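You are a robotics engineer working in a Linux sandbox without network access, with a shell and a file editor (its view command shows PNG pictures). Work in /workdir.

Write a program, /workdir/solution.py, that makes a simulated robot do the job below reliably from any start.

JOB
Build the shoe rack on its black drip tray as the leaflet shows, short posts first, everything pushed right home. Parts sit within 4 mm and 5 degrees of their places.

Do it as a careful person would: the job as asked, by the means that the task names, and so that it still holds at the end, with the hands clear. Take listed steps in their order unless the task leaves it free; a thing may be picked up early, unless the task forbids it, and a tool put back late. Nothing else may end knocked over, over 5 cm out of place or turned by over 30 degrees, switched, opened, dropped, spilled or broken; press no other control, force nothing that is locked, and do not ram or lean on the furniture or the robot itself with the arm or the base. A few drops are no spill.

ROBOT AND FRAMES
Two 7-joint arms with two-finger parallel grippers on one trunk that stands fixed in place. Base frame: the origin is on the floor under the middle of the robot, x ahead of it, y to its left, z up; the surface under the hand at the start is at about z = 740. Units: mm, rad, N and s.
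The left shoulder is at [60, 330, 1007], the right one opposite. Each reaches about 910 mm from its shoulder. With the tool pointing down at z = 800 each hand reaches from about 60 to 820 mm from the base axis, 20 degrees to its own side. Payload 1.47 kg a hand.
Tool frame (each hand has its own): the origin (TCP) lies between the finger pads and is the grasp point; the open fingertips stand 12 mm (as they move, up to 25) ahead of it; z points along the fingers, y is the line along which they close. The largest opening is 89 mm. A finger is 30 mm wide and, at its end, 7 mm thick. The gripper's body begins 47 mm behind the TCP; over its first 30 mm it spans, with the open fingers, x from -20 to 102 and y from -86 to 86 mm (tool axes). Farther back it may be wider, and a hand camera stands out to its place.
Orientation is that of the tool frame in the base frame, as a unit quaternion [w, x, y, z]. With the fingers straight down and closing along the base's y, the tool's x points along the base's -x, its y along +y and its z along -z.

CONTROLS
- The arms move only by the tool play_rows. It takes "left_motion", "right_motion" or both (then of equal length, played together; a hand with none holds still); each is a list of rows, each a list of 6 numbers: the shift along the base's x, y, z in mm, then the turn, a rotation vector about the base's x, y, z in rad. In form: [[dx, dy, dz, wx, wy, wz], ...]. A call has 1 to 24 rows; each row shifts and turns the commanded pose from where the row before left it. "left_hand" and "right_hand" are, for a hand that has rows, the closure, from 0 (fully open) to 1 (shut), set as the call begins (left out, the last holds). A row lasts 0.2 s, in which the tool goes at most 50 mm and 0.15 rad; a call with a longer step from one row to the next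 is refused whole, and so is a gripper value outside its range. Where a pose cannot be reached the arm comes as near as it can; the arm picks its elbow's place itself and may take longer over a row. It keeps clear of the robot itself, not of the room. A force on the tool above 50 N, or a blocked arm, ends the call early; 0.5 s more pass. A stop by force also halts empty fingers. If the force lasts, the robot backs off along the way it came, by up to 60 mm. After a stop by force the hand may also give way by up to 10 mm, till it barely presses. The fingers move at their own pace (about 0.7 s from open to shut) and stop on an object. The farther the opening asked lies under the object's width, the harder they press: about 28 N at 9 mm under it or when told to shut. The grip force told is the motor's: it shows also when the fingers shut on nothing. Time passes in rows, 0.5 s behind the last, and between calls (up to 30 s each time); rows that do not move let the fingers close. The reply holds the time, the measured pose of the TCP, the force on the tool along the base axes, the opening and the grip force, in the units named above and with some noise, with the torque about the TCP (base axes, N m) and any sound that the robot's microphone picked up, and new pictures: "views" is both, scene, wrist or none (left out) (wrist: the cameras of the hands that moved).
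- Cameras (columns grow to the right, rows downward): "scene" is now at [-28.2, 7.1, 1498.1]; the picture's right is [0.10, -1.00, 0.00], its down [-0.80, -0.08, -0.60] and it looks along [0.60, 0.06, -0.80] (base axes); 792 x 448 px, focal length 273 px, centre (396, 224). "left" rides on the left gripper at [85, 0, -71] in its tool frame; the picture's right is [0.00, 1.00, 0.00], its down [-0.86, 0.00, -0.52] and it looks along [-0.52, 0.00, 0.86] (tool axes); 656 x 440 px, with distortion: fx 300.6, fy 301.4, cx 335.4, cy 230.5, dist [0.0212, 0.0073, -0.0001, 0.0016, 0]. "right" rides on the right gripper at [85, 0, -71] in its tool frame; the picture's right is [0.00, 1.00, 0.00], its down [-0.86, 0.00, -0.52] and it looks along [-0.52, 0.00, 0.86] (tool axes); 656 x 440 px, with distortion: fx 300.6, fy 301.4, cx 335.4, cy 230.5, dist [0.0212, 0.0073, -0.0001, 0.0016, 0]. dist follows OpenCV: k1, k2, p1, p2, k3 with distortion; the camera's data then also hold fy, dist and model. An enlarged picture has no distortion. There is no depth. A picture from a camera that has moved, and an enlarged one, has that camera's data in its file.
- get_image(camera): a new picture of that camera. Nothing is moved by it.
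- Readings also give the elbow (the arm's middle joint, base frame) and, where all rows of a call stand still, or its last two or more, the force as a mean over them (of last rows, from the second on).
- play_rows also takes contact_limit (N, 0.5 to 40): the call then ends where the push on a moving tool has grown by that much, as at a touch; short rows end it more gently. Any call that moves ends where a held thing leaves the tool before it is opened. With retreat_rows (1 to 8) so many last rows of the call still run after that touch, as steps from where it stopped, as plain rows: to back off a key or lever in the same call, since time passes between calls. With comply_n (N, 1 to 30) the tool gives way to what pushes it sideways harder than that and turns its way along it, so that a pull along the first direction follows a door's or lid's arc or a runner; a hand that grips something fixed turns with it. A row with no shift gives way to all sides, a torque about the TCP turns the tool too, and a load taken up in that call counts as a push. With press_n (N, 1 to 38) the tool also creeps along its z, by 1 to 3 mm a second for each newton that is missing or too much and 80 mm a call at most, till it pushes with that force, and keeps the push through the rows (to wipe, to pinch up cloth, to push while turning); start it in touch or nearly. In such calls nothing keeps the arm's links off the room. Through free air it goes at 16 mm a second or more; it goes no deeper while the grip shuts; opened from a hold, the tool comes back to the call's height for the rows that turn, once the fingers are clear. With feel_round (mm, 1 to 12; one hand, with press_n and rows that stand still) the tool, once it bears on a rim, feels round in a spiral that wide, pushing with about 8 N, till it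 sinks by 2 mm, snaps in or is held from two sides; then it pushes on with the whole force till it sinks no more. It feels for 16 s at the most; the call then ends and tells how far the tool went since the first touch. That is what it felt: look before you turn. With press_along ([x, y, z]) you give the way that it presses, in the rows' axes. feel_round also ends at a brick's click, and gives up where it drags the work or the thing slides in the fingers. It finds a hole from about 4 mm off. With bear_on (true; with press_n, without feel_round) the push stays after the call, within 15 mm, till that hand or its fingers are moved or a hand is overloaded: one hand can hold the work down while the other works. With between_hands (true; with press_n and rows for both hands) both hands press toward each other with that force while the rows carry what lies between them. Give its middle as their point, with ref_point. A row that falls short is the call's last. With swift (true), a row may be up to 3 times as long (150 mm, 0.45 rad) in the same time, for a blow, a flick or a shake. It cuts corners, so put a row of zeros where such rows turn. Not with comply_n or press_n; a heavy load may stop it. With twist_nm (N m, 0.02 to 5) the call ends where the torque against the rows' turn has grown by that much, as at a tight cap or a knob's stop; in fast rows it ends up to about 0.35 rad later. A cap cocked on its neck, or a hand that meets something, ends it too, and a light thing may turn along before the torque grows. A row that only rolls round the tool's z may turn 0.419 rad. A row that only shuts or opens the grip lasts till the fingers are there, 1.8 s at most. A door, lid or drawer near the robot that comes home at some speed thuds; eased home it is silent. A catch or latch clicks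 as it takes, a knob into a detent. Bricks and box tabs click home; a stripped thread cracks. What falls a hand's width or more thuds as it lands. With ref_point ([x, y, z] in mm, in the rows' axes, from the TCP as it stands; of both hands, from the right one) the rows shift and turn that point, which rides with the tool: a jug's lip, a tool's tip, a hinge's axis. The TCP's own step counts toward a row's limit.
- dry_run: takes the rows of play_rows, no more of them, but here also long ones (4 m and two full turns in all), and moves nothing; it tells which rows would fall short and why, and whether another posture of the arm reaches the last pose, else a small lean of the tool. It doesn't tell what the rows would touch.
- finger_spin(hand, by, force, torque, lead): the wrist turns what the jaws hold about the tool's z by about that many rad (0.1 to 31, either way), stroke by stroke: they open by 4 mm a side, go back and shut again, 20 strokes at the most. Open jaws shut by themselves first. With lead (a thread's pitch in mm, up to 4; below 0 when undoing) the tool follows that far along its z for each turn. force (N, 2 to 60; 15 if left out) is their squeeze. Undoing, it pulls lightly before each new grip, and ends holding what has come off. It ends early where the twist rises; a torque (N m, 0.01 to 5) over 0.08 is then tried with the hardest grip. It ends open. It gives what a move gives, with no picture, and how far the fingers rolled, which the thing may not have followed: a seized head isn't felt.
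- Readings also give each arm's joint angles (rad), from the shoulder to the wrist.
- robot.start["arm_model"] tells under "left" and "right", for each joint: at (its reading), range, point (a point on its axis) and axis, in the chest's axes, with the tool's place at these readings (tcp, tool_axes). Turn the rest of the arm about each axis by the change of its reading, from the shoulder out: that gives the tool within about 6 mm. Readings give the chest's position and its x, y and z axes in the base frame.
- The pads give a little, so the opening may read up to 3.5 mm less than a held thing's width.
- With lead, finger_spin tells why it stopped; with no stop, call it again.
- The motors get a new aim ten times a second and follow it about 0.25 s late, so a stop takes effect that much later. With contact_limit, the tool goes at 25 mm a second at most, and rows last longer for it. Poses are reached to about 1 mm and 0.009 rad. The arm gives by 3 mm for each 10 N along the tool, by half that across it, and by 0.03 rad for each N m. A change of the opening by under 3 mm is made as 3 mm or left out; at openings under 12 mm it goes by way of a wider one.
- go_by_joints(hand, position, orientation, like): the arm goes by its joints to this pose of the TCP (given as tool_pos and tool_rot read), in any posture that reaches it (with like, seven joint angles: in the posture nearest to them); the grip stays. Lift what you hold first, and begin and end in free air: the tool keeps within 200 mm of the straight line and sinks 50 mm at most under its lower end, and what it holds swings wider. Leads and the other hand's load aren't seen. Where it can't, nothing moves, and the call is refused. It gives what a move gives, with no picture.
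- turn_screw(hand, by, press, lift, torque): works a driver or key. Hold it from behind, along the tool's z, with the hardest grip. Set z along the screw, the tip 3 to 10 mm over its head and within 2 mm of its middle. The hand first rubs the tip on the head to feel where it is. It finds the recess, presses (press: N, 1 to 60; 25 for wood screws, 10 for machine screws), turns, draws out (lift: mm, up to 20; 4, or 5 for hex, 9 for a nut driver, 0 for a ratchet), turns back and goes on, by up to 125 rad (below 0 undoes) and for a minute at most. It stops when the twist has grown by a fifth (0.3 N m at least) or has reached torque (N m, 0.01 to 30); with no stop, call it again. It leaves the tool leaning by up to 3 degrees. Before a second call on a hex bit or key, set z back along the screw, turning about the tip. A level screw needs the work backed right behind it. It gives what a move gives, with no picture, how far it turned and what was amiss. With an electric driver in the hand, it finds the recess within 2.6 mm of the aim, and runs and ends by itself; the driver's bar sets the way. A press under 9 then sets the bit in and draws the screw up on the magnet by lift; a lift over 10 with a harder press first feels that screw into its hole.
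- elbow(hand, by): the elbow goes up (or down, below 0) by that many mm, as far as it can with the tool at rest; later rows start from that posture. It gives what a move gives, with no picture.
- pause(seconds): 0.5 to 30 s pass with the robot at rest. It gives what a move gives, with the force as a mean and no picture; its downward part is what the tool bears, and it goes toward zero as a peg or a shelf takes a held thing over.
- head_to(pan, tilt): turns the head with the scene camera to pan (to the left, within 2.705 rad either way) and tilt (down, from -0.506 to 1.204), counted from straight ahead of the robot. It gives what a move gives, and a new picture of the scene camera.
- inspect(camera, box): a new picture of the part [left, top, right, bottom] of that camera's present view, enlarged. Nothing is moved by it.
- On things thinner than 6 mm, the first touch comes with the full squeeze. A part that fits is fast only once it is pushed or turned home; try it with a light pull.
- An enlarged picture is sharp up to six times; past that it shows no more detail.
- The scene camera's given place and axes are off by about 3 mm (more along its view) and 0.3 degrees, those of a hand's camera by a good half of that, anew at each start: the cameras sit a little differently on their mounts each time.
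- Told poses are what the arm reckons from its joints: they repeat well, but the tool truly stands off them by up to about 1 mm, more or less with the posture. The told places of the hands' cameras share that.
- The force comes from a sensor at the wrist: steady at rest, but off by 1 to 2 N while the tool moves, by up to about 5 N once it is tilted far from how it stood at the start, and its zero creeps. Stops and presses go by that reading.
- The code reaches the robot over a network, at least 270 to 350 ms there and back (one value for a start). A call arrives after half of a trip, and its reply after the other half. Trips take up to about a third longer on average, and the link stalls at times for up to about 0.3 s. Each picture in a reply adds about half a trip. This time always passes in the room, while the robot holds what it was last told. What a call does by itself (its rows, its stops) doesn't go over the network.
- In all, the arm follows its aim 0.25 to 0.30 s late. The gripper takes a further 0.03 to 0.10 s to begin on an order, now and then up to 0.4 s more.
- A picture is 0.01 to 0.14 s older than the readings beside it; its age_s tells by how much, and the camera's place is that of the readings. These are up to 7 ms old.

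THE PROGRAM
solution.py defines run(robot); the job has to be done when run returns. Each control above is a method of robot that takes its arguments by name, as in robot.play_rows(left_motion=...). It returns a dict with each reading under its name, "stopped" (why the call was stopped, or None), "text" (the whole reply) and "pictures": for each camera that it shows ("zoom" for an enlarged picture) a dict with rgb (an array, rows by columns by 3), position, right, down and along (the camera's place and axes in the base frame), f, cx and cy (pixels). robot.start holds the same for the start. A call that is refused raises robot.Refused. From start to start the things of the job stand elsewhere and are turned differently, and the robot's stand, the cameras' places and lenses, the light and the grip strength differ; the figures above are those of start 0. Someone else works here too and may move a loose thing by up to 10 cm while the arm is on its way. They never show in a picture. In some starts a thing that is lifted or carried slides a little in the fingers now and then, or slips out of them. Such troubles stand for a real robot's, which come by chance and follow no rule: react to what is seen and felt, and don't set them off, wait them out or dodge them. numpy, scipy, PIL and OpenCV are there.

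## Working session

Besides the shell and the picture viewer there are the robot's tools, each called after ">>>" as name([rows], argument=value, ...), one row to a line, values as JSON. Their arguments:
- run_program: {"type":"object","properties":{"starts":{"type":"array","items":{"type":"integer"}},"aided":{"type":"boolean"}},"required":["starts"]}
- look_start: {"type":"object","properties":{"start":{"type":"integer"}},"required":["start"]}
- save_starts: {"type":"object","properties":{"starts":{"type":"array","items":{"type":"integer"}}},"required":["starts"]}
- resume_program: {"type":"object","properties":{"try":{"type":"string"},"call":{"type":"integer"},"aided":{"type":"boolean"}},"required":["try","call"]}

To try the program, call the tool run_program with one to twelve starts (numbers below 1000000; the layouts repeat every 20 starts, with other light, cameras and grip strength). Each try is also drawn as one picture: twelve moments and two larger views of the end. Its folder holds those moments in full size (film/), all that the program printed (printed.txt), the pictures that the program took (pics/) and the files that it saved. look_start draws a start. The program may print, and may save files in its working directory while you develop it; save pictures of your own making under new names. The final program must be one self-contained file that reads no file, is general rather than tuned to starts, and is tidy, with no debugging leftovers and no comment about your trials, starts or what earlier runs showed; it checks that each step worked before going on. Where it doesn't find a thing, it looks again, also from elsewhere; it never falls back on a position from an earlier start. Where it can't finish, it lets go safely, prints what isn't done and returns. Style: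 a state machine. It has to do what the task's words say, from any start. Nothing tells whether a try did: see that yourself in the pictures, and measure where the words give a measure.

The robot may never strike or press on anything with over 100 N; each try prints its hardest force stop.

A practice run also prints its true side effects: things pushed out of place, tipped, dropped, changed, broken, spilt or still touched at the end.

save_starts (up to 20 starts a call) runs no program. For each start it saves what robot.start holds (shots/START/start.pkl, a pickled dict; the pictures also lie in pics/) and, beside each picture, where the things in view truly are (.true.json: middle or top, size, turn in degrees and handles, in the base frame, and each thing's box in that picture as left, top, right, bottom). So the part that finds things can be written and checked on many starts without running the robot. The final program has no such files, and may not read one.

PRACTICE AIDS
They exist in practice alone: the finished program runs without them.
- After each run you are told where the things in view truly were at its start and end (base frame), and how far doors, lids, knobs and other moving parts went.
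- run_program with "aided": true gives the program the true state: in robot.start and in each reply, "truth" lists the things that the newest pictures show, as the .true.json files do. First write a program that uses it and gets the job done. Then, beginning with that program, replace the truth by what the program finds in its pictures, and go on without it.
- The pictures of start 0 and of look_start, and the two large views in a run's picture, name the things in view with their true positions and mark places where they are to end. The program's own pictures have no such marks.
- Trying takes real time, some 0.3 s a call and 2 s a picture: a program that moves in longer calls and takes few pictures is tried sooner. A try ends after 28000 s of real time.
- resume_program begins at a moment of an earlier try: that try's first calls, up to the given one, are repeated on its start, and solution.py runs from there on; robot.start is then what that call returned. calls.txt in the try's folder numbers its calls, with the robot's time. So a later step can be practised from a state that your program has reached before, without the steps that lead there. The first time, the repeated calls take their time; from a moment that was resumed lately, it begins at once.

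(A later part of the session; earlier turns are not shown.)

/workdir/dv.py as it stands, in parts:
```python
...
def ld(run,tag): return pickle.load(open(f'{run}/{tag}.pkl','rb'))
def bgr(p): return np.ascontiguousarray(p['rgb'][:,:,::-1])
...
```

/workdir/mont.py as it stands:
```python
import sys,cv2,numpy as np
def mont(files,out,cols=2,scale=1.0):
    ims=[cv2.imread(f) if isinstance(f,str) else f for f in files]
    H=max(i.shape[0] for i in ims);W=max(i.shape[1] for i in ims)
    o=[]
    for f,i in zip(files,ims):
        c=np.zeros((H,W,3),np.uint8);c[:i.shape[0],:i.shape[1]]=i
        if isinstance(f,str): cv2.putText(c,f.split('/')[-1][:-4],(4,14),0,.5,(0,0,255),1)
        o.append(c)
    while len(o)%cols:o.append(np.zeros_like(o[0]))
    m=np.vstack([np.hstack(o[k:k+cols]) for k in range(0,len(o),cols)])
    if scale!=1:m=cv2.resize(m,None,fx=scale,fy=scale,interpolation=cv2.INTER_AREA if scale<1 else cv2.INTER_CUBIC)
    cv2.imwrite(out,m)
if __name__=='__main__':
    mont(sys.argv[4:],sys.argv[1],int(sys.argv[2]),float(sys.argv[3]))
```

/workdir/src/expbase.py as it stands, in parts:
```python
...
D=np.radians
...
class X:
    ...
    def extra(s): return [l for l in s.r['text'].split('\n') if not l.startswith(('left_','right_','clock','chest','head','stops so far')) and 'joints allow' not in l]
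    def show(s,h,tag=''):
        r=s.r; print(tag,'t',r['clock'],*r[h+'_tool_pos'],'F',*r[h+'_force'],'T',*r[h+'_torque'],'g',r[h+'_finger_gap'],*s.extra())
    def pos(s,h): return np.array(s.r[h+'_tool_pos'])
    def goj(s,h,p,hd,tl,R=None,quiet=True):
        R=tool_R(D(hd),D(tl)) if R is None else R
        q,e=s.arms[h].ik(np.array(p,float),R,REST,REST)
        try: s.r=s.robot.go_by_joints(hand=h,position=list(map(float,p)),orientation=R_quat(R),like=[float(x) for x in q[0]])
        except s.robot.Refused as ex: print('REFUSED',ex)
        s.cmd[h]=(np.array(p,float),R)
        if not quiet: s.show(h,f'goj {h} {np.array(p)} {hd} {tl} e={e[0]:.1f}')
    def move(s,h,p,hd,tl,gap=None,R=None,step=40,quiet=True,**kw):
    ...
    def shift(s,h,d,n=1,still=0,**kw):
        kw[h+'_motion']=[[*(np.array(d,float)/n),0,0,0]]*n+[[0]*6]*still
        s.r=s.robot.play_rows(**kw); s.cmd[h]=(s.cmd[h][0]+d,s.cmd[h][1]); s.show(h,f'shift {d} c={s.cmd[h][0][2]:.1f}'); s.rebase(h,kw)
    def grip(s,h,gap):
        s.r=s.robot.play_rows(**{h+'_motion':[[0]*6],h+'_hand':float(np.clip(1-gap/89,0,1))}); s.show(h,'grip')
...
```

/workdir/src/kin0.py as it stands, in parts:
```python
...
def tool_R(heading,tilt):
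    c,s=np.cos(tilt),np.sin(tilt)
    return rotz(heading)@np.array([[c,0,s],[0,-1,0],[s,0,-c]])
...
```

```bash
cd /workdir; head -112 runs/005_start0/printed.txt | sed 's/shift \[0, 0, -2.5\] //' | cut -c1-200 | grep -v "^grip" ;  python3 -c "
from dv import *
R='runs/005_start0'
mont([bgr(ld(R,t)[k]) for t,k in [('held0',1),('railgrip',0),('railover',0),('tubeover0',0),('rack2',1),('rack3',1)]],'tmp/a.png',3,0.7)"
```

```text
move [462.8 257.5 843. ] t 21.9 462.4 257.8 842.4 F -0.2 -0.5 0.1 T 0.07 -0.02 0.01 g 16.0
move [487.8 257.5 837. ] t 24.1 488.4 258.3 836.9 F 0.1 -0.4 0.4 T 0.04 0.0 0.0 g 16.0
shift [0, 0, -40] c=797.0 t 25.9 487.8 257.8 827.7 F 0.0 -0.6 0.1 T 0.08 0.0 0.0 g 16.0 stopped in row 4 (left hand): the force on the tool changed by as much as was asked; the commanded pose now lies
shift [0, 0, 150] c=977.7 t 28.9 487.3 257.3 978.1 F -0.1 -0.1 0.6 T 0.02 -0.01 0.0 g 27.6
move [654.3  251.2  841.93] t 42.3 655.1 251.3 842.5 F -0.2 -0.2 -0.7 T 0.02 -0.06 0.01 g 16.0
move [679.3  251.2  835.93] t 43.5 680.2 251.2 836.1 F 0.0 -0.3 -0.8 T 0.03 -0.05 0.02 g 16.0
shift [0, 0, -40] c=795.9 t 45.3 680.3 250.8 828.3 F -0.4 0.1 -0.4 T -0.01 -0.07 -0.01 g 16.0 stopped in row 4 (left hand): the force on the tool changed by as much as was asked; the commanded pose no
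shift [0, 0, 150] c=978.3 t 49.2 679.7 251.9 977.7 F -0.2 0.2 -0.6 T -0.02 -0.08 -0.01 g 27.6
move [642.7  -68.9  841.93] t 62.8 643.3 -68.0 842.4 F -0.5 -0.4 -1.0 T 0.04 -0.12 0.03 g 16.0
move [667.7  -68.9  835.93] t 64.1 668.0 -68.6 835.6 F -0.1 -0.2 -0.6 T 0.03 -0.05 0.01 g 16.0
shift [0, 0, -40] c=795.9 t 66.7 668.2 -68.5 807.4 F -1.0 0.0 0.3 T 0.03 -0.11 0.02 g 16.0 stopped in row 8 (left hand): the force on the tool changed by as much as was asked; the commanded pose now l
shift [0, 0, 150] c=957.4 t 69.9 668.0 -68.4 957.9 F -0.5 -0.1 -0.6 T 0.0 -0.12 0.0 g 27.6
move [446.31 -61.4  841.55] t 84.0 446.5 -61.0 841.2 F -0.5 -0.2 -0.5 T 0.03 -0.1 0.03 g 16.0
move [471.31 -61.4  835.55] t 85.3 471.6 -61.4 835.5 F -0.2 0.0 -1.1 T 0.0 -0.11 0.0 g 16.0
shift [0, 0, -40] c=795.6 t 87.7 471.5 -61.3 807.4 F -0.1 -0.3 -0.3 T 0.06 -0.09 0.04 g 16.0 stopped in row 8 (left hand): the force on the tool changed by as much as was asked; the commanded pose now
shift [0, 0, 150] c=957.4 t 90.8 471.1 -61.1 957.4 F -0.6 -0.6 -0.6 T 0.08 -0.14 0.05 g 27.6
TRUTH 579 95 754 -92 0; 476 -61 779 -179 0; 672 -68 779 -91 0; 683 251 779 -86 0; 487 259 779 -91 0;
move [536.04 346.02 776.  ] t 98.5 536.2 345.6 776.4 F -0.4 -0.6 0.1 T 0.09 -0.05 -0.01 g 35.6
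move [536.04 346.02 876.  ] t 103.7 536.3 346.0 876.2 F 0.0 -0.3 -0.6 T 0.04 0.0 0.0 g 26.0
TRUTH 579 95 754 -92 0; 536 351 862 -86 0; 624 427 762 -86 0; 494 492 762 -92 0; 575 609 762 -128 0;
move [585.24 245.36 875.  ] t 106.6 585.6 245.9 875.6 F 0.1 -0.5 -0.6 T 0.06 0.02 -0.01 g 26.0
move [585.24 245.36 853.  ] t 108.9 584.4 245.9 852.8 F -0.3 -0.9 -0.8 T 0.12 -0.04 0.0 g 26.0
c=850.5 t 111.2 585.6 245.6 850.7 F -0.3 -0.4 -0.3 T 0.05 -0.04 0.0 g 26.0
c=848.0 t 112.8 585.5 245.4 848.2 F -0.1 -0.2 -0.4 T 0.02 -0.01 0.0 g 26.0
c=845.5 t 114.3 585.2 245.4 845.8 F -0.3 -0.2 -0.3 T 0.02 -0.03 -0.01 g 26.0
c=843.0 t 115.8 585.4 245.3 843.2 F -0.6 -0.6 -0.6 T 0.07 -0.09 -0.01 g 26.0
c=840.5 t 117.3 585.3 245.4 840.4 F -0.3 -0.4 -0.5 T 0.04 -0.05 -0.01 g 26.0
c=838.0 t 118.9 585.4 245.3 838.0 F -0.1 -0.7 -0.9 T 0.09 0.0 0.0 g 26.0
c=835.5 t 120.4 585.2 245.2 835.7 F -0.2 -0.4 -0.4 T 0.05 -0.03 0.0 g 26.0
c=833.0 t 121.9 585.3 245.3 833.1 F -0.2 -0.4 -0.5 T 0.05 -0.03 -0.01 g 26.0
c=830.5 t 123.5 585.3 245.5 830.7 F -0.5 -0.1 -0.5 T 0.0 -0.08 -0.01 g 26.0
c=828.0 t 125.0 585.7 245.3 830.6 F -0.7 0.1 3.3 T 0.06 0.0 -0.03 g 26.0
c=825.5 t 126.5 586.0 244.6 830.5 F -2.2 1.0 9.0 T 0.16 0.08 -0.07 g 26.0
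c=823.0 t 128.0 586.2 244.3 830.5 F -3.6 1.6 12.6 T 0.25 0.13 -0.07 g 26.0
c=820.5 t 129.6 586.7 244.5 830.5 F -5.9 1.9 18.4 T 0.28 0.2 -0.06 g 26.0
c=818.0 t 131.1 586.9 244.2 830.3 F -6.2 2.5 21.8 T 0.32 0.09 0.0 g 26.0
c=815.5 t 132.6 587.0 243.9 830.1 F -7.4 2.7 25.1 T 0.39 0.15 -0.01 g 26.0
TRUTH 580 95 754 -92 0; 587 249 816 -92 1; 624 427 762 -86 0; 494 492 762 -92 0; 575 609 762 -128 0;
shift [0, 0, 150] c=965.5 t 136.8 584.9 245.1 966.3 F -0.2 -0.7 -0.2 T 0.08 -0.02 -0.01 g 36.0
TRUTH 580 95 754 -92 0; 585 250 816 -92 0; 624 427 762 -86 0; 494 492 762 -92 0; 575 609 762 -128 0;
move [624.26 422.62 776.  ] t 145.8 623.9 422.3 775.9 F 0.0 -0.4 -0.1 T 0.06 0.01 -0.01 g 36.0
move [624.26 422.62 976.  ] t 149.8 624.0 422.5 976.6 F -0.3 -0.4 -0.4 T 0.05 -0.03 -0.01 g 26.0
TRUTH 580 95 754 -92 0; 585 250 816 -92 0; 625 427 962 -86 0; 494 492 762 -92 0; 575 609 762 -128 0;
goj left [574.11 -56.16 970.  ] -2 0 e=109.3 t 155.3 574.0 -56.2 970.4 F 0.0 -0.1 -0.4 T 0.02 0.0 0.0 g 26.0
TRUTH 580 95 754 -92 0; 585 250 816 -92 0; 574 -60 957 88 0; 494 492 762 -92 0; 575 609 762 -128 0;
move [574.11 -56.16 853.  ] t 157.6 574.5 -55.7 852.1 F -0.2 -0.5 -0.4 T 0.08 -0.04 -0.01 g 26.0
shift [0, 0, -40] c=813.0 t 160.1 574.8 -56.6 828.7 F -0.2 -0.4 0.4 T 0.09 -0.07 0.01 g 26.0 stopped in row 8 (left hand): the force on the tool changed by as much as was asked; the commanded pose now
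TRUTH 580 95 754 -92 0; 585 250 816 -92 0; 574 -61 816 88 0; 494 492 762 -92 0; 575 609 762 -128 0;
shift [0, 0, 150] c=978.7 t 163.8 573.5 -56.2 977.6 F -0.4 -0.3 -0.5 T 0.05 -0.07 0.01 g 36.0
TRUTH 580 95 754 -92 0; 585 250 816 -92 0; 574 -60 816 88 0; 494 492 762 -92 0; 575 609 762 -128 0;
move [ 565.1  -181.97  772.66] t 177.8 565.5 -181.4 772.6 F -0.1 -0.3 -0.5 T 0.01 -0.02 0.03 g 28.0
move [ 565.1  -181.97  972.66] t 182.0 565.0 -182.0 972.9 F -0.3 0.0 -1.2 T -0.04 -0.05 -0.02 g 15.6
TRUTH 580 95 754 -92 0; 570 -181 960 11 9; 579 -223 760 11 10; 587 -265 760 11 10; 595 -307 760 11 10;
goj right [579.5   89.6  970.66] 88 30 e=0.0 t 186.3 579.8 90.0 970.6 F 0.2 -0.3 -0.6 T 0.0 0.03 0.06 g 15.6
move [579.5   89.6  853.66] t 188.0 579.2 89.5 853.6 F 0.1 0.0 -0.3 T -0.06 0.04 0.07 g 15.6
TRUTH 580 95 754 -92 0; 580 94 841 88 9; 579 -223 760 11 10; 587 -265 760 11 10; 595 -307 760 11 10; 603 -349 760 11 10;
c=851.2 t 191.1 579.6 89.3 851.0 F 0.0 -0.1 -0.3 T -0.05 0.03 0.07 g 15.6
c=848.7 t 192.7 579.4 89.6 848.8 F -0.1 -0.3 -0.4 T -0.01 -0.01 0.05 g 15.6
c=846.2 t 194.2 579.2 89.4 846.1 F 0.3 -0.3 -0.3 T -0.03 0.06 0.08 g 15.6
c=843.7 t 195.7 579.6 89.6 843.7 F -0.1 -0.2 -0.2 T -0.06 0.01 0.06 g 15.6
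c=841.2 t 197.2 579.5 89.3 841.1 F 0.1 -0.1 -0.3 T -0.03 0.04 0.09 g 15.6
c=838.7 t 198.8 579.6 89.7 838.5 F 0.1 0.0 -0.2 T -0.06 0.04 0.1 g 15.6
c=836.2 t 200.3 579.4 89.8 836.4 F 0.2 -0.1 -0.5 T -0.02 0.06 0.1 g 15.6
c=833.7 t 201.8 579.8 89.8 833.8 F 0.1 -0.2 -0.5 T -0.02 0.04 0.1 g 15.6
c=831.2 t 203.4 579.6 89.7 832.2 F 0.0 -0.4 2.0 T 0.14 0.05 0.11 g 15.6
c=828.7 t 204.9 579.8 89.8 832.1 F -0.2 -0.6 5.0 T 0.08 0.04 0.1 g 15.6
c=826.2 t 206.4 579.9 90.2 832.0 F -0.2 -0.6 8.5 T -0.01 0.04 0.1 g 15.6
c=823.7 t 208.0 580.2 90.3 831.9 F -0.6 -1.0 11.0 T 0.04 0.02 0.13 g 15.6
c=821.2 t 209.5 580.3 90.6 831.7 F -1.1 -1.5 13.1 T 0.13 0.02 0.14 g 15.6
c=818.7 t 211.1 580.5 91.2 831.5 F -2.5 -2.3 16.8 T 0.19 0.03 0.09 g 15.6
c=816.2 t 212.6 580.6 91.4 831.4 F -1.3 -2.1 18.6 T 0.25 0.01 0.13 g 15.6
c=813.7 t 214.2 580.8 91.8 831.0 F -2.2 -3.4 22.2 T 0.34 0.04 0.13 g 15.6
TRUTH 580 95 754 -92 0; 581 97 819 88 11; 579 -223 760 11 10; 587 -265 760 11 10; 595 -307 760 11 10; 603 -349 760 11 10;
shift [0, 0, 150] c=963.7 t 218.8 579.5 89.2 963.1 F 0.3 -0.4 0.6 T -0.04 0.07 0.08 g 27.6
TRUTH 580 95 754 -92 0; 580 96 820 88 11; 579 -223 760 11 10; 587 -265 760 11 10; 595 -307 760 11 10; 603 -349 760 11 10;
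move [ 578.5 -223.5  774. ] t 225.2 578.5 -223.2 774.2 F -0.1 0.1 0.0 T -0.02 -0.02 0.01 g 27.6
move [ 578.5 -223.5  974. ] t 229.2 578.2 -223.4 974.5 F 0.0 -0.2 -0.8 T 0.01 0.0 -0.01 g 15.6
TRUTH 580 95 754 -92 0; 580 96 820 88 11; 578 -223 960 11 10; 587 -265 760 11 10; 595 -307 760 11 10; 603 -349 760 11 10;
REFUSED it found no way there; nothing moved
goj right [519.71  96.69 972.  ] 88 0 e=121.2 t 229.2 578.2 -223.4 974.5 F 0.0 -0.2 -0.8 T 0.01 0.0 -0.01 g 15.6
move [519.71  96.69 855.  ] t 232.9 578.7 -223.6 856.7 F -0.1 0.1 -0.6 T -0.02 -0.03 0.0 g 15.6
TRUTH 580 95 754 -92 0; 580 96 820 88 11; 579 -223 843 11 10; 587 -265 760 11 10; 595 -307 760 11 10; 603 -349 760 11 10;
c=852.5 t 236.1 578.8 -223.6 854.3 F 0.0 0.0 -0.6 T 0.0 0.0 0.0 g 15.6
c=850.0 t 237.6 578.5 -223.4 851.9 F -0.1 -0.3 -0.7 T 0.04 -0.03 0.01 g 15.6
c=847.5 t 239.1 578.6 -223.6 849.4 F -0.1 -0.3 -0.7 T 0.03 -0.03 0.0 g 15.6
c=845.0 t 240.6 578.8 -223.5 846.9 F -0.2 -0.1 -0.8 T 0.01 -0.03 0.0 g 15.6
c=842.5 t 242.3 578.7 -223.3 844.5 F -0.1 -0.1 -0.8 T -0.01 -0.02 0.0 g 15.6
c=840.0 t 243.9 578.6 -223.3 842.1 F 0.0 -0.2 -0.4 T 0.01 -0.01 0.0 g 15.6
c=837.5 t 245.4 578.7 -223.7 839.5 F 0.0 -0.1 -0.5 T 0.02 0.0 -0.01 g 15.6
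c=835.0 t 246.9 578.6 -223.5 836.8 F -0.1 0.0 -0.7 T -0.02 -0.02 0.01 g 15.6
c=832.5 t 248.4 578.4 -223.6 834.5 F 0.0 0.1 -0.4 T -0.02 0.0 0.0 g 15.6
c=830.0 t 250.0 578.7 -223.6 831.8 F 0.0 -0.1 -0.6 T 0.0 0.0 0.02 g 15.6
c=827.5 t 251.5 578.3 -223.5 829.5 F -0.1 -0.2 -0.7 T 0.03 -0.02 0.0 g 15.6
c=825.0 t 253.0 578.6 -223.6 827.0 F -0.1 -0.2 -0.6 T 0.03 -0.03 0.01 g 15.6
c=822.5 t 254.6 578.6 -223.8 824.4 F -0.2 -0.1 -0.6 T 0.0 -0.02 0.01 g 15.6
c=820.0 t 256.1 578.7 -223.9 822.1 F -0.1 -0.1 -0.5 T 0.01 -0.02 0.0 g 15.6
c=817.5 t 257.6 578.5 -223.7 819.5 F -0.1 -0.1 -0.7 T 0.01 -0.02 0.0 g 15.6
```

View /workdir/tmp/a.png

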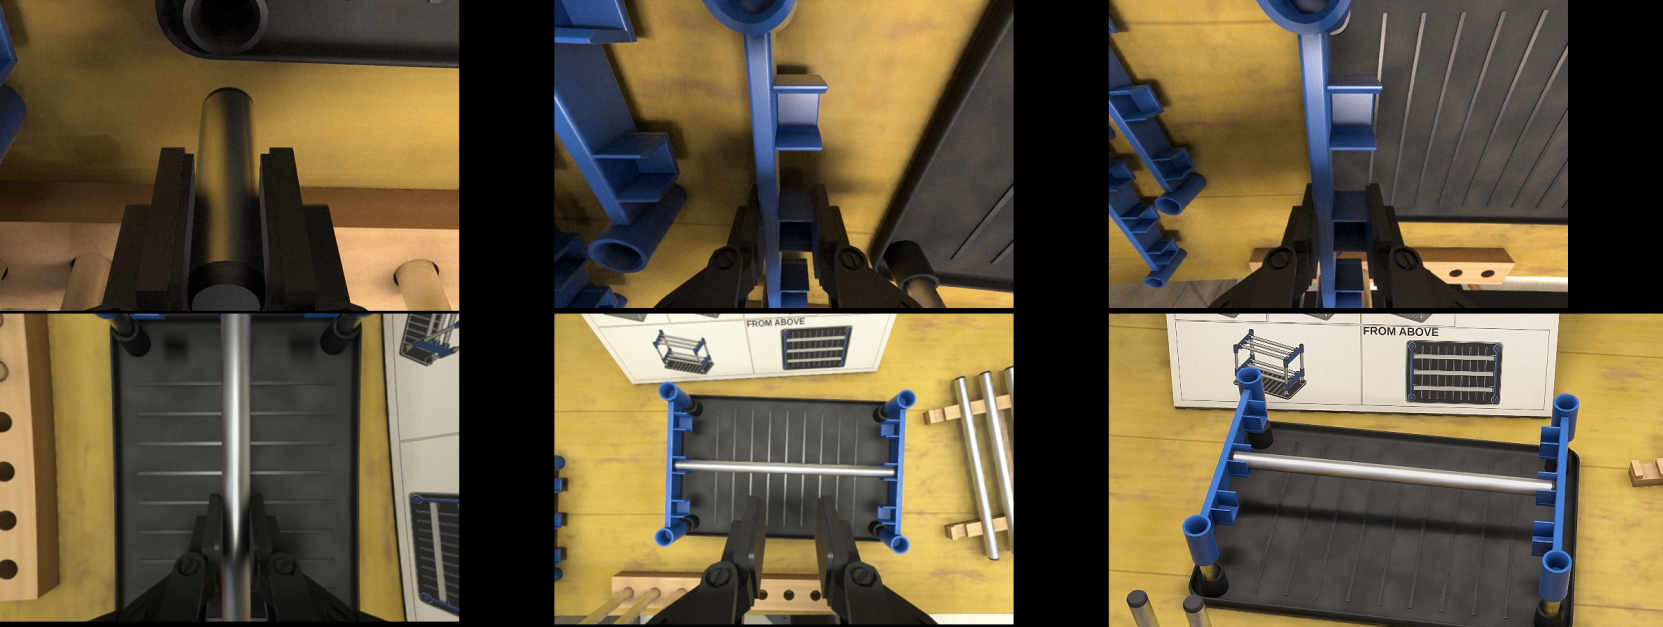

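```bash
cd /workdir
cat > src/exp4.py <<'E'
def run(robot):
    x=X(robot); h='left'
    x.goj('right',[450,-400,1050],0,30)
    x.goj(h,[420,100,1000],0,30)
    hd,tl=0,30
    ax=tool_R(D(hd),D(tl))[:,2]; P=np.array([368.3,46.3,797.])-8*ax
    x.goj(h,P+[0,0,130],hd,tl)
    x.move(h,P+[0,0,40],hd,tl,gap=28)
    x.move(h,P,hd,tl,step=15)
    x.grip(h,0)
    x.move(h,P+[0,0,170],hd,tl)
    print([t['centre'] for t in x.r['truth'] if t['name']=='short post'])
    sock=np.array([671.8,-68.3])
    S=np.array([*sock,768+57.])-8*ax
    x.goj(h,S+[0,0,150],0,tl)
    def tray(): return np.array([t['centre'][:2] for t in x.r['truth'] if 'tray' in t['name']][0])
    t0=tray()
    for mode in ('force','comply','feel','wiggle'):
        for off in [(1.5,0),(0,-2.5),(-3.5,0),(0,4.5)]:
            o=np.r_[tray()-t0+off,0]
            print('==',mode,off,'tray',tray())
            x.move(h,S+o+[0,0,5],0,tl)
            x.shift(h,[0,0,0],still=2)
            if mode=='force':
                x.shift(h,[0,0,-36],n=18,contact_limit=3)
                print(x.r['text'].split('asked')[-1][:200] if off==(1.5,0) else '')
                x.shift(h,[0,0,-5],n=2,still=3)
                x.shift(h,[0,0,-4],n=2,still=3)
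            if mode=='comply':
                x.shift(h,[0,0,-36],n=24,comply_n=1)
            if mode=='feel':
                x.shift(h,[0,0,0],n=3,press_n=10,feel_round=5,press_along=[0,0,-1])
            if mode=='wiggle':
                x.shift(h,[0,0,-36],n=18,contact_limit=3)
                a=np.arange(25)*2*np.pi/8; r=np.minimum(np.arange(25)*0.4,2.0); r[-1]=0
                pts=np.c_[r*np.cos(a),r*np.sin(a),-np.arange(25)*1.0]
                x.r=robot.play_rows(left_motion=[[*d,0,0,0] for d in np.diff(pts,axis=0)],contact_limit=10); x.show(h,'wig')
            x.cmd[h]=(x.pos(h),x.cmd[h][1])
            x.shift(h,[0,0,45],n=3)
            x.goj(h,S+[0,0,25],0,tl)
            print([(t['centre'],t['tilt']) for t in x.r['truth'] if t['name']=='short post' and t['centre'][0]>500],x.pos(h))
E
cat src/kin0.py src/start0.py src/expbase.py src/exp4.py > solution.py
```

```text
(no output)
```

>>> run_program(starts=[0], aided=true)

```text
start 0: the program ran to its end; ended at 234 s after 100 calls; force stops 0; side effects: rack short post is still touched; picture: runs/006_start0/film.png
truly, at the start (base frame, mm): rack drip tray middle [579.0, 95.0, 754.0], turned -92.0 degrees; short post middle [371.0, 180.0, 775.0], turned -91.0 degrees; short post middle [370.0, 135.0, 775.0], turned -91.0 degrees; short post middle [369.0, 91.0, 775.0], turned -91.0 degrees; short post middle [368.0, 46.0, 775.0], turned -91.0 degrees; side rail middle [535.0, 351.0, 762.0], turned -86.0 degrees; side rail middle [624.0, 427.0, 762.0], turned -86.0 degrees; shelf tube middle [570.0, -181.0, 760.0], turned 11.0 degrees; shelf tube middle [579.0, -224.0, 760.0], turned 11.0 degrees; shelf tube middle [587.0, -266.0, 760.0], turned 11.0 degrees; long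 post middle [375.0, 358.0, 815.0], turned -91.0 degrees; long post middle [374.0, 313.0, 815.0], turned -91.0 degrees; long post middle [373.0, 269.0, 815.0], turned -91.0 degrees; long post middle [372.0, 224.0, 815.0], turned -91.0 degrees; side rail middle [494.0, 492.0, 762.0], turned -92.0 degrees; side rail middle [575.0, 609.0, 762.0], turned -128.0 degrees
truly, at the end (base frame, mm): rack drip tray middle [613.0, 76.0, 754.0], turned -89.0 degrees; short post middle [371.0, 180.0, 775.0], turned -91.0 degrees; short post middle [370.0, 135.0, 775.0], turned -91.0 degrees; short post middle [369.0, 91.0, 775.0], turned -91.0 degrees; short post middle [699.0, -122.0, 803.0], turned -91.0 degrees; side rail middle [535.0, 351.0, 762.0], turned -86.0 degrees; side rail middle [624.0, 427.0, 762.0], turned -86.0 degrees; shelf tube middle [570.0, -181.0, 760.0], turned 11.0 degrees; shelf tube middle [579.0, -224.0, 760.0], turned 11.0 degrees; shelf tube middle [587.0, -266.0, 760.0], turned 11.0 degrees; long post middle [375.0, 358.0, 815.0], turned -91.0 degrees; long post middle [374.0, 313.0, 815.0], turned -91.0 degrees; long post middle [373.0, 269.0, 815.0], turned -91.0 degrees; long post middle [372.0, 224.0, 815.0], turned -91.0 degrees; side rail middle [494.0, 492.0, 762.0], turned -92.0 degrees; side rail middle [575.0, 609.0, 762.0], turned -128.0 degrees
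 -0.09 0.04 g 15.6 left hand out of reach, approached as far as the arm can: row 1 (row 1: the arm is stretched; short by 13.0 mm and 0.0 rad)
shift [0, 0, 0] c=836.9 t 195.7 694.9 -124.7 819.9 F -0.1 -0.3 -0.6 T 0.05 -0.04 0.01 g 15.6
shift [0, 0, -36] c=800.9 t 200.2 694.7 -125.2 783.4 F 0.0 -0.6 -0.7 T 0.09 -0.02 0.03 g 15.2
wig t 205.4 695.2 -124.6 768.9 F -0.4 -1.0 -0.3 T 0.09 -0.09 0.03 g 15.2 stopped in row 22 (left hand): the force on the tool changed by as much as was asked; the commanded pose now lies on the row's line, as far along as the tool got
shift [0, 0, 45] c=813.9 t 207.1 695.2 -124.7 814.2 F 0.2 -0.4 -0.6 T 0.07 0.0 0.02 g 15.2
REFUSED it found no way there; nothing moved
[([698.0, -124.0, 805.0], 67)] [ 695.2 -124.7  814.2]
== wiggle (-3.5, 0) tray [613.  74.]
move [698.3  -89.3  836.93] t 208.7 696.4 -125.2 812.4 F -0.3 -0.9 -0.8 T 0.12 -0.08 0.04 g 15.2 left hand out of reach, approached as far as the arm can: row 1 (row 1: the arm is stretched; short by 19.0 mm and 0.0 rad)
shift [0, 0, 0] c=836.9 t 210.2 696.5 -125.5 812.5 F -0.3 -0.7 -1.1 T 0.12 -0.09 0.04 g 15.2
shift [0, 0, -36] c=800.9 t 214.8 696.0 -125.3 776.9 F -0.1 -0.3 -0.2 T 0.04 -0.02 0.01 g 15.2
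wig t 219.3 696.5 -125.3 768.4 F -0.6 -0.3 -0.2 T 0.06 -0.09 0.01 g 15.6 stopped in row 18 (left hand): the force on the tool changed by as much as was asked; the commanded pose now lies on the row's line, as far along as the tool got
shift [0, 0, 45] c=813.4 t 221.0 696.5 -125.5 812.6 F -0.3 -0.5 -0.8 T 0.08 -0.07 0.02 g 15.6
REFUSED it found no way there; nothing moved
[([700.0, -124.0, 804.0], 68)] [ 696.5 -125.5  812.6]
== wiggle (0, 4.5) tray [613.  74.]
move [701.8  -84.8  836.93] t 222.5 696.6 -125.6 812.9 F -0.1 -0.3 -0.8 T 0.05 -0.04 0.01 g 15.2 left hand out of reach, approached as far as the arm can: row 1 (row 1: the arm is stretched; short by 21.0 mm and 0.0 rad)
shift [0, 0, 0] c=836.9 t 224.0 696.6 -125.6 812.9 F -0.1 -0.4 -0.8 T 0.07 -0.04 0.01 g 15.2
shift [0, 0, -36] c=800.9 t 228.5 696.3 -125.1 776.5 F -0.2 -0.2 -0.8 T 0.04 -0.07 0.01 g 15.2
wig t 231.8 696.2 -124.2 769.1 F 1.4 -2.8 1.3 T 0.05 -0.06 0.04 g 15.2 stopped in row 12 (left hand): the force on the tool changed by as much as was asked; the commanded pose now lies on the row's line, as far along as the tool got
shift [0, 0, 45] c=814.1 t 233.5 695.8 -122.6 810.9 F -0.5 -0.5 -1.1 T 0.07 -0.12 0.02 g 15.2
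REFUSED it found no way there; nothing moved
[([699.0, -121.0, 802.0], 68)] [ 695.8 -122.6  810.9]
```

```bash
cd /workdir; grep -v "^shift \[0, 0, 45\]" runs/006_start0/printed.txt | sed 's/stopped in row.*asked/STOP/; s/; the commanded pose now lies.*//; s/ T [-0-9. ]* g [0-9.]*//' | cut -c1-250
```

```text
grip t 16.0 364.2 46.4 804.1 F -0.4 -0.5 -0.4
[[371.0, 180.0, 775.0], [370.0, 135.0, 775.0], [369.0, 91.0, 775.0], [368.0, 47.0, 945.0]]
== force (1.5, 0) tray [579.  95.]
shift [0, 0, 0] c=836.9 t 23.9 669.7 -67.9 837.1 F -0.1 -0.1 -0.5
shift [0, 0, -36] c=800.9 t 26.1 669.6 -67.7 829.0 F -0.6 -0.4 -0.5 STOP

shift [0, 0, -5] c=824.0 t 28.1 669.8 -68.0 829.1 F -3.4 1.4 5.8
shift [0, 0, -4] c=820.0 t 30.0 669.7 -68.6 828.8 F -4.9 2.5 9.2
REFUSED it found no way there; nothing moved
[([673.0, -68.0, 837.0], 1)] [669.1 -68.1 865. ]
== force (0, -2.5) tray [579.  95.]
shift [0, 0, 0] c=836.9 t 34.5 668.9 -71.1 845.0 F -0.7 0.1 -0.5
shift [0, 0, -36] c=800.9 t 37.5 669.0 -70.4 829.4 F -0.2 -0.2 -0.7 STOP

shift [0, 0, -5] c=824.4 t 39.5 669.3 -70.5 829.7 F -3.4 1.9 5.7
shift [0, 0, -4] c=820.4 t 41.4 670.0 -70.2 829.4 F -4.6 3.1 10.0
REFUSED it found no way there; nothing moved
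[([673.0, -70.0, 837.0], 2)] [669.4 -70.6 865. ]
== force (-3.5, 0) tray [579.  95.]
shift [0, 0, 0] c=836.9 t 45.9 665.7 -70.8 845.8 F -0.6 -0.3 -0.7
shift [0, 0, -36] c=800.9 t 49.2 666.4 -70.5 828.9 F 0.1 -0.3 0.2 STOP

shift [0, 0, -5] c=823.9 t 51.1 666.9 -70.6 825.5 F 0.9 0.2 2.6
shift [0, 0, -4] c=819.9 t 53.0 667.1 -70.5 826.0 F -0.8 1.5 8.2
REFUSED it found no way there; nothing moved
[([669.0, -70.0, 842.0], 8)] [665.4 -70.4 864.9]
== force (0, 4.5) tray [579.  95.]
shift [0, 0, 0] c=836.9 t 57.6 665.4 -66.5 844.8 F -0.3 -0.7 -0.7
shift [0, 0, -36] c=800.9 t 60.8 665.8 -66.4 826.2 F -0.5 -0.4 -0.3 STOP

shift [0, 0, -5] c=821.2 t 62.7 665.8 -66.8 823.2 F -1.0 0.2 2.9
shift [0, 0, -4] c=817.2 t 64.6 666.5 -66.6 821.7 F -0.2 0.3 4.8
REFUSED it found no way there; nothing moved
[([669.0, -66.0, 842.0], 16)] [665.6 -66.6 862.4]
== comply (1.5, 0) tray [579.  95.]
shift [0, 0, 0] c=836.9 t 69.5 667.2 -66.5 842.2 F -0.5 -0.3 -0.8
shift [0, 0, -36] c=800.9 t 75.2 668.7 -67.3 822.4 F -0.8 0.1 16.1
REFUSED it found no way there; nothing moved
[([668.0, -64.0, 831.0], 17)] [664.9 -64.6 851.2]
== comply (0, -2.5) tray [579.  95.]
shift [0, 0, 0] c=836.9 t 79.8 665.4 -67.3 831.3 F -0.5 -0.3 -0.6
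shift [0, 0, -36] c=800.9 t 85.5 670.3 -68.5 816.6 F 3.5 -0.5 20.7
REFUSED it found no way there; nothing moved
[([668.0, -64.0, 825.0], 28)] [663.3 -64.7 839.8]
== comply (-3.5, 0) tray [578.  96.]
shift [0, 0, 0] c=836.9 t 90.0 658.5 -63.8 820.5 F -0.3 -0.5 -0.8
shift [0, 0, -36] c=800.9 t 95.8 650.5 -61.1 792.2 F -1.5 0.0 8.1
REFUSED it found no way there; nothing moved
[([653.0, -59.0, 816.0], 30)] [649.4 -59.6 830.3]
== comply (0, 4.5) tray [578.  96.]
shift [0, 0, 0] c=836.9 t 100.5 648.1 -54.2 810.0 F -0.6 -0.2 -0.8
shift [0, 0, -36] c=800.9 t 106.2 649.6 -54.2 791.5 F -2.7 1.8 19.7
REFUSED it found no way there; nothing moved
[([648.0, -50.0, 805.0], 33)] [644.4 -51.5 818.3]
== feel (1.5, 0) tray [578.  96.]
shift [0, 0, 0] c=836.9 t 110.9 645.2 -50.7 799.6 F -0.4 -0.3 -0.8
shift [0, 0, 0] c=836.9 t 127.6 644.5 -62.2 784.1 F 1.6 -2.1 4.3 the left tool went since the first touch: [-0.6, -11.7, -6.7]
REFUSED it found no way there; nothing moved
[([646.0, -59.0, 812.0], 48)] [642.  -60.6 824.1]
== feel (0, -2.5) tray [584.  80.]
shift [0, 0, 0] c=836.9 t 132.3 647.5 -78.2 803.9 F -0.5 -0.5 -0.9
shift [0, 0, 0] c=836.9 t 150.6 639.7 -89.0 782.3 F 4.0 -2.0 5.7 the left tool went since the first touch: [-7.7, -10.8, -6.5]
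REFUSED it found no way there; nothing moved
[([640.0, -86.0, 809.0], 52)] [636.5 -87.3 820.9]
== feel (-3.5, 0) tray [591.  79.]
shift [0, 0, 0] c=836.9 t 155.3 644.7 -103.0 802.2 F -0.6 0.1 -1.0
shift [0, 0, 0] c=836.9 t 164.8 645.5 -102.3 783.7 F -0.2 -0.5 1.3 the left tool went since the first touch: [-0.1, 1.1, -6.4] stopped in row 3 (left hand): it sank and bears again, or is held from two sides; the commanded pose is now the measured on
REFUSED it found no way there; nothing moved
[([649.0, -102.0, 819.0], 65)] [ 645.3 -102.7  828.4]
== feel (0, 4.5) tray [591.  79.]
shift [0, 0, 0] c=836.9 t 169.5 657.5 -113.7 808.3 F -0.1 -0.5 -0.3
shift [0, 0, 0] c=836.9 t 180.7 665.1 -106.1 779.5 F -7.7 3.7 8.6 the left tool went since the first touch: [7.3, 8.5, -0.7]
REFUSED it found no way there; nothing moved
[([670.0, -105.0, 810.0], 67)] [ 666.3 -106.   818.7]
== wiggle (1.5, 0) tray [598.  83.]
shift [0, 0, 0] c=836.9 t 185.3 686.6 -118.0 799.3 F -1.0 0.0 -3.5
shift [0, 0, -36] c=800.9 t 188.7 687.6 -118.6 780.5 F 0.0 -0.6 -0.3 STOP
wig t 191.1 687.5 -118.4 780.2 F 0.3 -0.8 0.4 STOP
REFUSED it found no way there; nothing moved
[([691.0, -117.0, 815.0], 68)] [ 687.5 -117.5  824.4]
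== wiggle (0, -2.5) tray [613.  70.]
move [701.8  -95.8  836.93] t 194.2 694.8 -125.6 820.0 F -0.5 -0.9 -0.8 left hand out of reach, approached as far as the arm can: row 1 (row 1: the arm is stretched; short by 13.0 mm and 0.0 rad)
shift [0, 0, 0] c=836.9 t 195.7 694.9 -124.7 819.9 F -0.1 -0.3 -0.6
shift [0, 0, -36] c=800.9 t 200.2 694.7 -125.2 783.4 F 0.0 -0.6 -0.7
wig t 205.4 695.2 -124.6 768.9 F -0.4 -1.0 -0.3 STOP
REFUSED it found no way there; nothing moved
[([698.0, -124.0, 805.0], 67)] [ 695.2 -124.7  814.2]
== wiggle (-3.5, 0) tray [613.  74.]
move [698.3  -89.3  836.93] t 208.7 696.4 -125.2 812.4 F -0.3 -0.9 -0.8 left hand out of reach, approached as far as the arm can: row 1 (row 1: the arm is stretched; short by 19.0 mm and 0.0 rad)
shift [0, 0, 0] c=836.9 t 210.2 696.5 -125.5 812.5 F -0.3 -0.7 -1.1
shift [0, 0, -36] c=800.9 t 214.8 696.0 -125.3 776.9 F -0.1 -0.3 -0.2
wig t 219.3 696.5 -125.3 768.4 F -0.6 -0.3 -0.2 STOP
REFUSED it found no way there; nothing moved
[([700.0, -124.0, 804.0], 68)] [ 696.5 -125.5  812.6]
== wiggle (0, 4.5) tray [613.  74.]
move [701.8  -84.8  836.93] t 222.5 696.6 -125.6 812.9 F -0.1 -0.3 -0.8 left hand out of reach, approached as far as the arm can: row 1 (row 1: the arm is stretched; short by 21.0 mm and 0.0 rad)
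shift [0, 0, 0] c=836.9 t 224.0 696.6 -125.6 812.9 F -0.1 -0.4 -0.8
shift [0, 0, -36] c=800.9 t 228.5 696.3 -125.1 776.5 F -0.2 -0.2 -0.8
wig t 231.8 696.2 -124.2 769.1 F 1.4 -2.8 1.3 STOP
REFUSED it found no way there; nothing moved
[([699.0, -121.0, 802.0], 68)] [ 695.8 -122.6  810.9]
```

```bash
cd /workdir; cat > src/exp4.py <<'E'
def run(robot):
    x=X(robot); h='left'
    x.goj('right',[450,-400,1050],0,30)
    x.goj(h,[420,100,1000],0,30)
    hd,tl=0,30
    ax=tool_R(D(hd),D(tl))[:,2]; P=np.array([368.3,46.3,797.])-8*ax
    x.goj(h,P+[0,0,130],hd,tl)
    x.move(h,P+[0,0,40],hd,tl,gap=28)
    x.move(h,P,hd,tl,step=15)
    x.grip(h,0)
    x.move(h,P+[0,0,170],hd,tl)
    sock=np.array([683.0,252.0])
    x.goj(h,[*sock,1000],0,tl)
    def tray(): return np.array([t['centre'][:2] for t in x.r['truth'] if 'tray' in t['name']][0])
    def post(): return [(t['centre'],t['tilt']) for t in x.r['truth'] if t['name']=='short post' and t['centre'][0]>500][0]
    def pr(tag): print('   ',tag,'z',x.pos(h)[2],'F',x.r[h+'_force'],'post',post(),'tray',tray(),'STOP' if x.r['stopped'] else '', 't',x.r['clock'])
    dz=57
    for mode in ('wiggle','wigglefree','feel','drop'):
        for off in [(1.3,0),(0,-2.5),(-2.5,0),(2.3,2.3)]:
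            S=np.array([*(sock+off),768+dz])-8*ax
            print('==',mode,off)
            x.move(h,S+[0,0,5],0,tl)
            x.shift=lambda h,d,n=1,still=0,**kw: (setattr(x,'r',robot.play_rows(left_motion=[[*(np.array(d,float)/n),0,0,0]]*n+[[0]*6]*still,**kw)))
            x.shift(h,[0,0,-36],n=18,contact_limit=2.5); pr('touch')
            if post()[0][2]>785:
                if mode=='feel':
                    x.shift(h,[0,0,0],n=3,press_n=8,feel_round=4,press_along=[0,0,-1]); pr('feel'); print(x.extra())
                if mode.startswith('wiggle'):
                    k=np.arange(25); a=k*2*np.pi/8; r=np.minimum(k*0.25,2.0); r[-1]=0
                    pts=np.c_[r*np.cos(a),r*np.sin(a),-k*(0.4 if mode=='wiggle' else 0.3)]
                    x.r=robot.play_rows(left_motion=[[*d,0,0,0] for d in np.diff(pts,axis=0)],**({'contact_limit':10} if mode=='wiggle' else {})); pr('wig')
                    x.shift(h,[0,0,-30],n=15,contact_limit=5); pr('down')
            x.r=robot.play_rows(left_motion=[[0]*6],left_hand=1-(21 if mode=='drop' else 26)/89); pr('open')
            x.r=robot.play_rows(left_motion=[[0]*6],left_hand=1-26/89)
            c,t=post()
            if c[2]>780: print('not home'); return
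            x.cmd[h]=(x.pos(h),x.cmd[h][1])
            x.move(h,x.pos(h)+[0,0,50],0,tl)
            x.goj(h,np.array([*c[:2],870])-8*ax,0,tl)
            x.move(h,np.array([*c[:2],744+dz])-8*ax,0,tl,step=15)
            x.grip(h,0)
            x.move(h,x.cmd[h][0]+[0,0,50],0,tl,step=15)
            sock=np.array(c[:2])
E
cat src/kin0.py src/start0.py src/expbase.py src/exp4.py > solution.py
```

```text
(no output)
```

>>> run_program(starts=[0], aided=true)

```text
start 0: the program ran to its end; ended at 322 s after 172 calls; force stops 0; side effects: rack short post is still touched; picture: runs/007_start0/film.png
truly, at the start (base frame, mm): rack drip tray middle [579.0, 95.0, 754.0], turned -92.0 degrees; short post middle [371.0, 180.0, 775.0], turned -91.0 degrees; short post middle [370.0, 135.0, 775.0], turned -91.0 degrees; short post middle [369.0, 91.0, 775.0], turned -91.0 degrees; short post middle [368.0, 46.0, 775.0], turned -91.0 degrees; side rail middle [535.0, 351.0, 762.0], turned -86.0 degrees; side rail middle [624.0, 427.0, 762.0], turned -86.0 degrees; shelf tube middle [570.0, -181.0, 760.0], turned 11.0 degrees; shelf tube middle [579.0, -224.0, 760.0], turned 11.0 degrees; shelf tube middle [587.0, -266.0, 760.0], turned 11.0 degrees; long post middle [375.0, 358.0, 815.0], turned -91.0 degrees; long post middle [374.0, 313.0, 815.0], turned -91.0 degrees; long post middle [373.0, 269.0, 815.0], turned -91.0 degrees; long post middle [372.0, 224.0, 815.0], turned -91.0 degrees; side rail middle [494.0, 492.0, 762.0], turned -92.0 degrees; side rail middle [575.0, 609.0, 762.0], turned -128.0 degrees
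truly, at the end (base frame, mm): rack drip tray middle [578.0, 106.0, 754.0], turned -90.0 degrees; short post middle [371.0, 180.0, 775.0], turned -91.0 degrees; short post middle [370.0, 135.0, 775.0], turned -91.0 degrees; short post middle [369.0, 91.0, 775.0], turned -91.0 degrees; short post middle [675.0, 267.0, 829.0], turned -88.0 degrees; side rail middle [535.0, 351.0, 762.0], turned -86.0 degrees; side rail middle [624.0, 427.0, 762.0], turned -86.0 degrees; shelf tube middle [570.0, -181.0, 760.0], turned 11.0 degrees; shelf tube middle [579.0, -224.0, 760.0], turned 11.0 degrees; shelf tube middle [587.0, -266.0, 760.0], turned 11.0 degrees; long post middle [375.0, 358.0, 815.0], turned -91.0 degrees; long post middle [374.0, 313.0, 815.0], turned -91.0 degrees; long post middle [373.0, 269.0, 815.0], turned -91.0 degrees; long post middle [372.0, 224.0, 815.0], turned -91.0 degrees; side rail middle [494.0, 492.0, 762.0], turned -92.0 degrees; side rail middle [575.0, 609.0, 762.0], turned -128.0 degrees
is now the measured one']
    open z 807.5 F [-0.1, -0.4, -0.8] post ([678.0, 262.0, 779.0], 0) tray [578. 102.]  t 222.2
grip t 229.3 674.4 261.3 808.3 F -0.2 -1.3 -0.3 T -0.01 -0.06 0.02 g 15.6
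== feel (-2.5, 0)
    touch z 829.3 F [0.5, 0.0, -0.7] post ([675.0, 263.0, 800.0], 0) tray [578. 104.] STOP t 234.3
    feel z 808.1 F [0.3, 0.0, -0.2] post ([676.0, 263.0, 779.0], 1) tray [578. 104.] STOP t 238.5
['the left tool went since the first touch: [-0.6, -0.4, -19.5]', 'stopped in row 3 (left hand): it sank and bears again, or is held from two sides; the commanded pose is now the measured one']
    open z 808.0 F [-0.3, -0.7, -0.9] post ([677.0, 263.0, 779.0], 0) tray [578. 104.]  t 239.8
grip t 246.9 673.1 263.1 807.7 F 0.0 -0.2 -0.7 T 0.03 -0.05 0.02 g 15.6
== feel (2.3, 2.3)
    touch z 830.2 F [-0.1, -0.5, -0.6] post ([679.0, 265.0, 802.0], 0) tray [578. 104.] STOP t 251.8
    feel z 807.7 F [0.2, 0.2, -0.3] post ([677.0, 264.0, 779.0], 1) tray [578. 104.] STOP t 257.5
['the left tool went since the first touch: [-1.6, -1.8, -22.7]', 'stopped in row 3 (left hand): it sank and bears again, or is held from two sides; the commanded pose is now the measured one']
    open z 807.7 F [0.0, -0.1, -0.8] post ([677.0, 264.0, 779.0], 0) tray [578. 104.]  t 258.9
grip t 265.7 673.3 263.9 808.2 F -0.2 -0.8 -0.5 T 0.05 -0.09 0.03 g 15.6
== drop (1.3, 0)
    touch z 827.9 F [-0.6, -0.3, -1.0] post ([677.0, 265.0, 799.0], 0) tray [578. 105.] STOP t 270.9
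    open z 828.2 F [-0.4, -0.5, -0.6] post ([676.0, 265.0, 779.0], 0) tray [578. 105.]  t 272.2
grip t 279.5 672.2 264.3 808.2 F -0.2 -1.0 -0.7 T 0.07 -0.1 0.04 g 15.6
== drop (0, -2.5)
    touch z 830.4 F [-0.5, 0.1, -0.7] post ([676.0, 263.0, 801.0], 0) tray [578. 105.] STOP t 284.3
    open z 830.4 F [-0.4, -0.1, -0.9] post ([676.0, 266.0, 779.0], 0) tray [578. 105.]  t 285.6
grip t 292.7 671.7 265.4 807.6 F -0.1 -1.3 -0.3 T 0.04 -0.05 0.03 g 15.6
== drop (-2.5, 0)
    touch z 828.4 F [0.6, -0.6, -0.6] post ([674.0, 266.0, 800.0], 0) tray [578. 106.] STOP t 297.9
    open z 828.5 F [-0.1, -0.4, -0.8] post ([675.0, 266.0, 779.0], 0) tray [578. 106.]  t 299.3
grip t 306.5 670.6 265.6 808.0 F -0.2 -0.5 -0.8 T 0.05 -0.1 0.04 g 15.6
== drop (2.3, 2.3)
    touch z 830.9 F [-0.3, -0.4, -0.6] post ([678.0, 268.0, 802.0], 0) tray [578. 106.] STOP t 311.4
    open z 831.4 F [-0.2, -0.4, -0.7] post ([675.0, 266.0, 779.0], 1) tray [578. 106.]  t 312.7
grip t 319.9 671.0 265.9 808.0 F 0.0 -0.6 -0.8 T 0.02 -0.08 0.02 g 16.0
```

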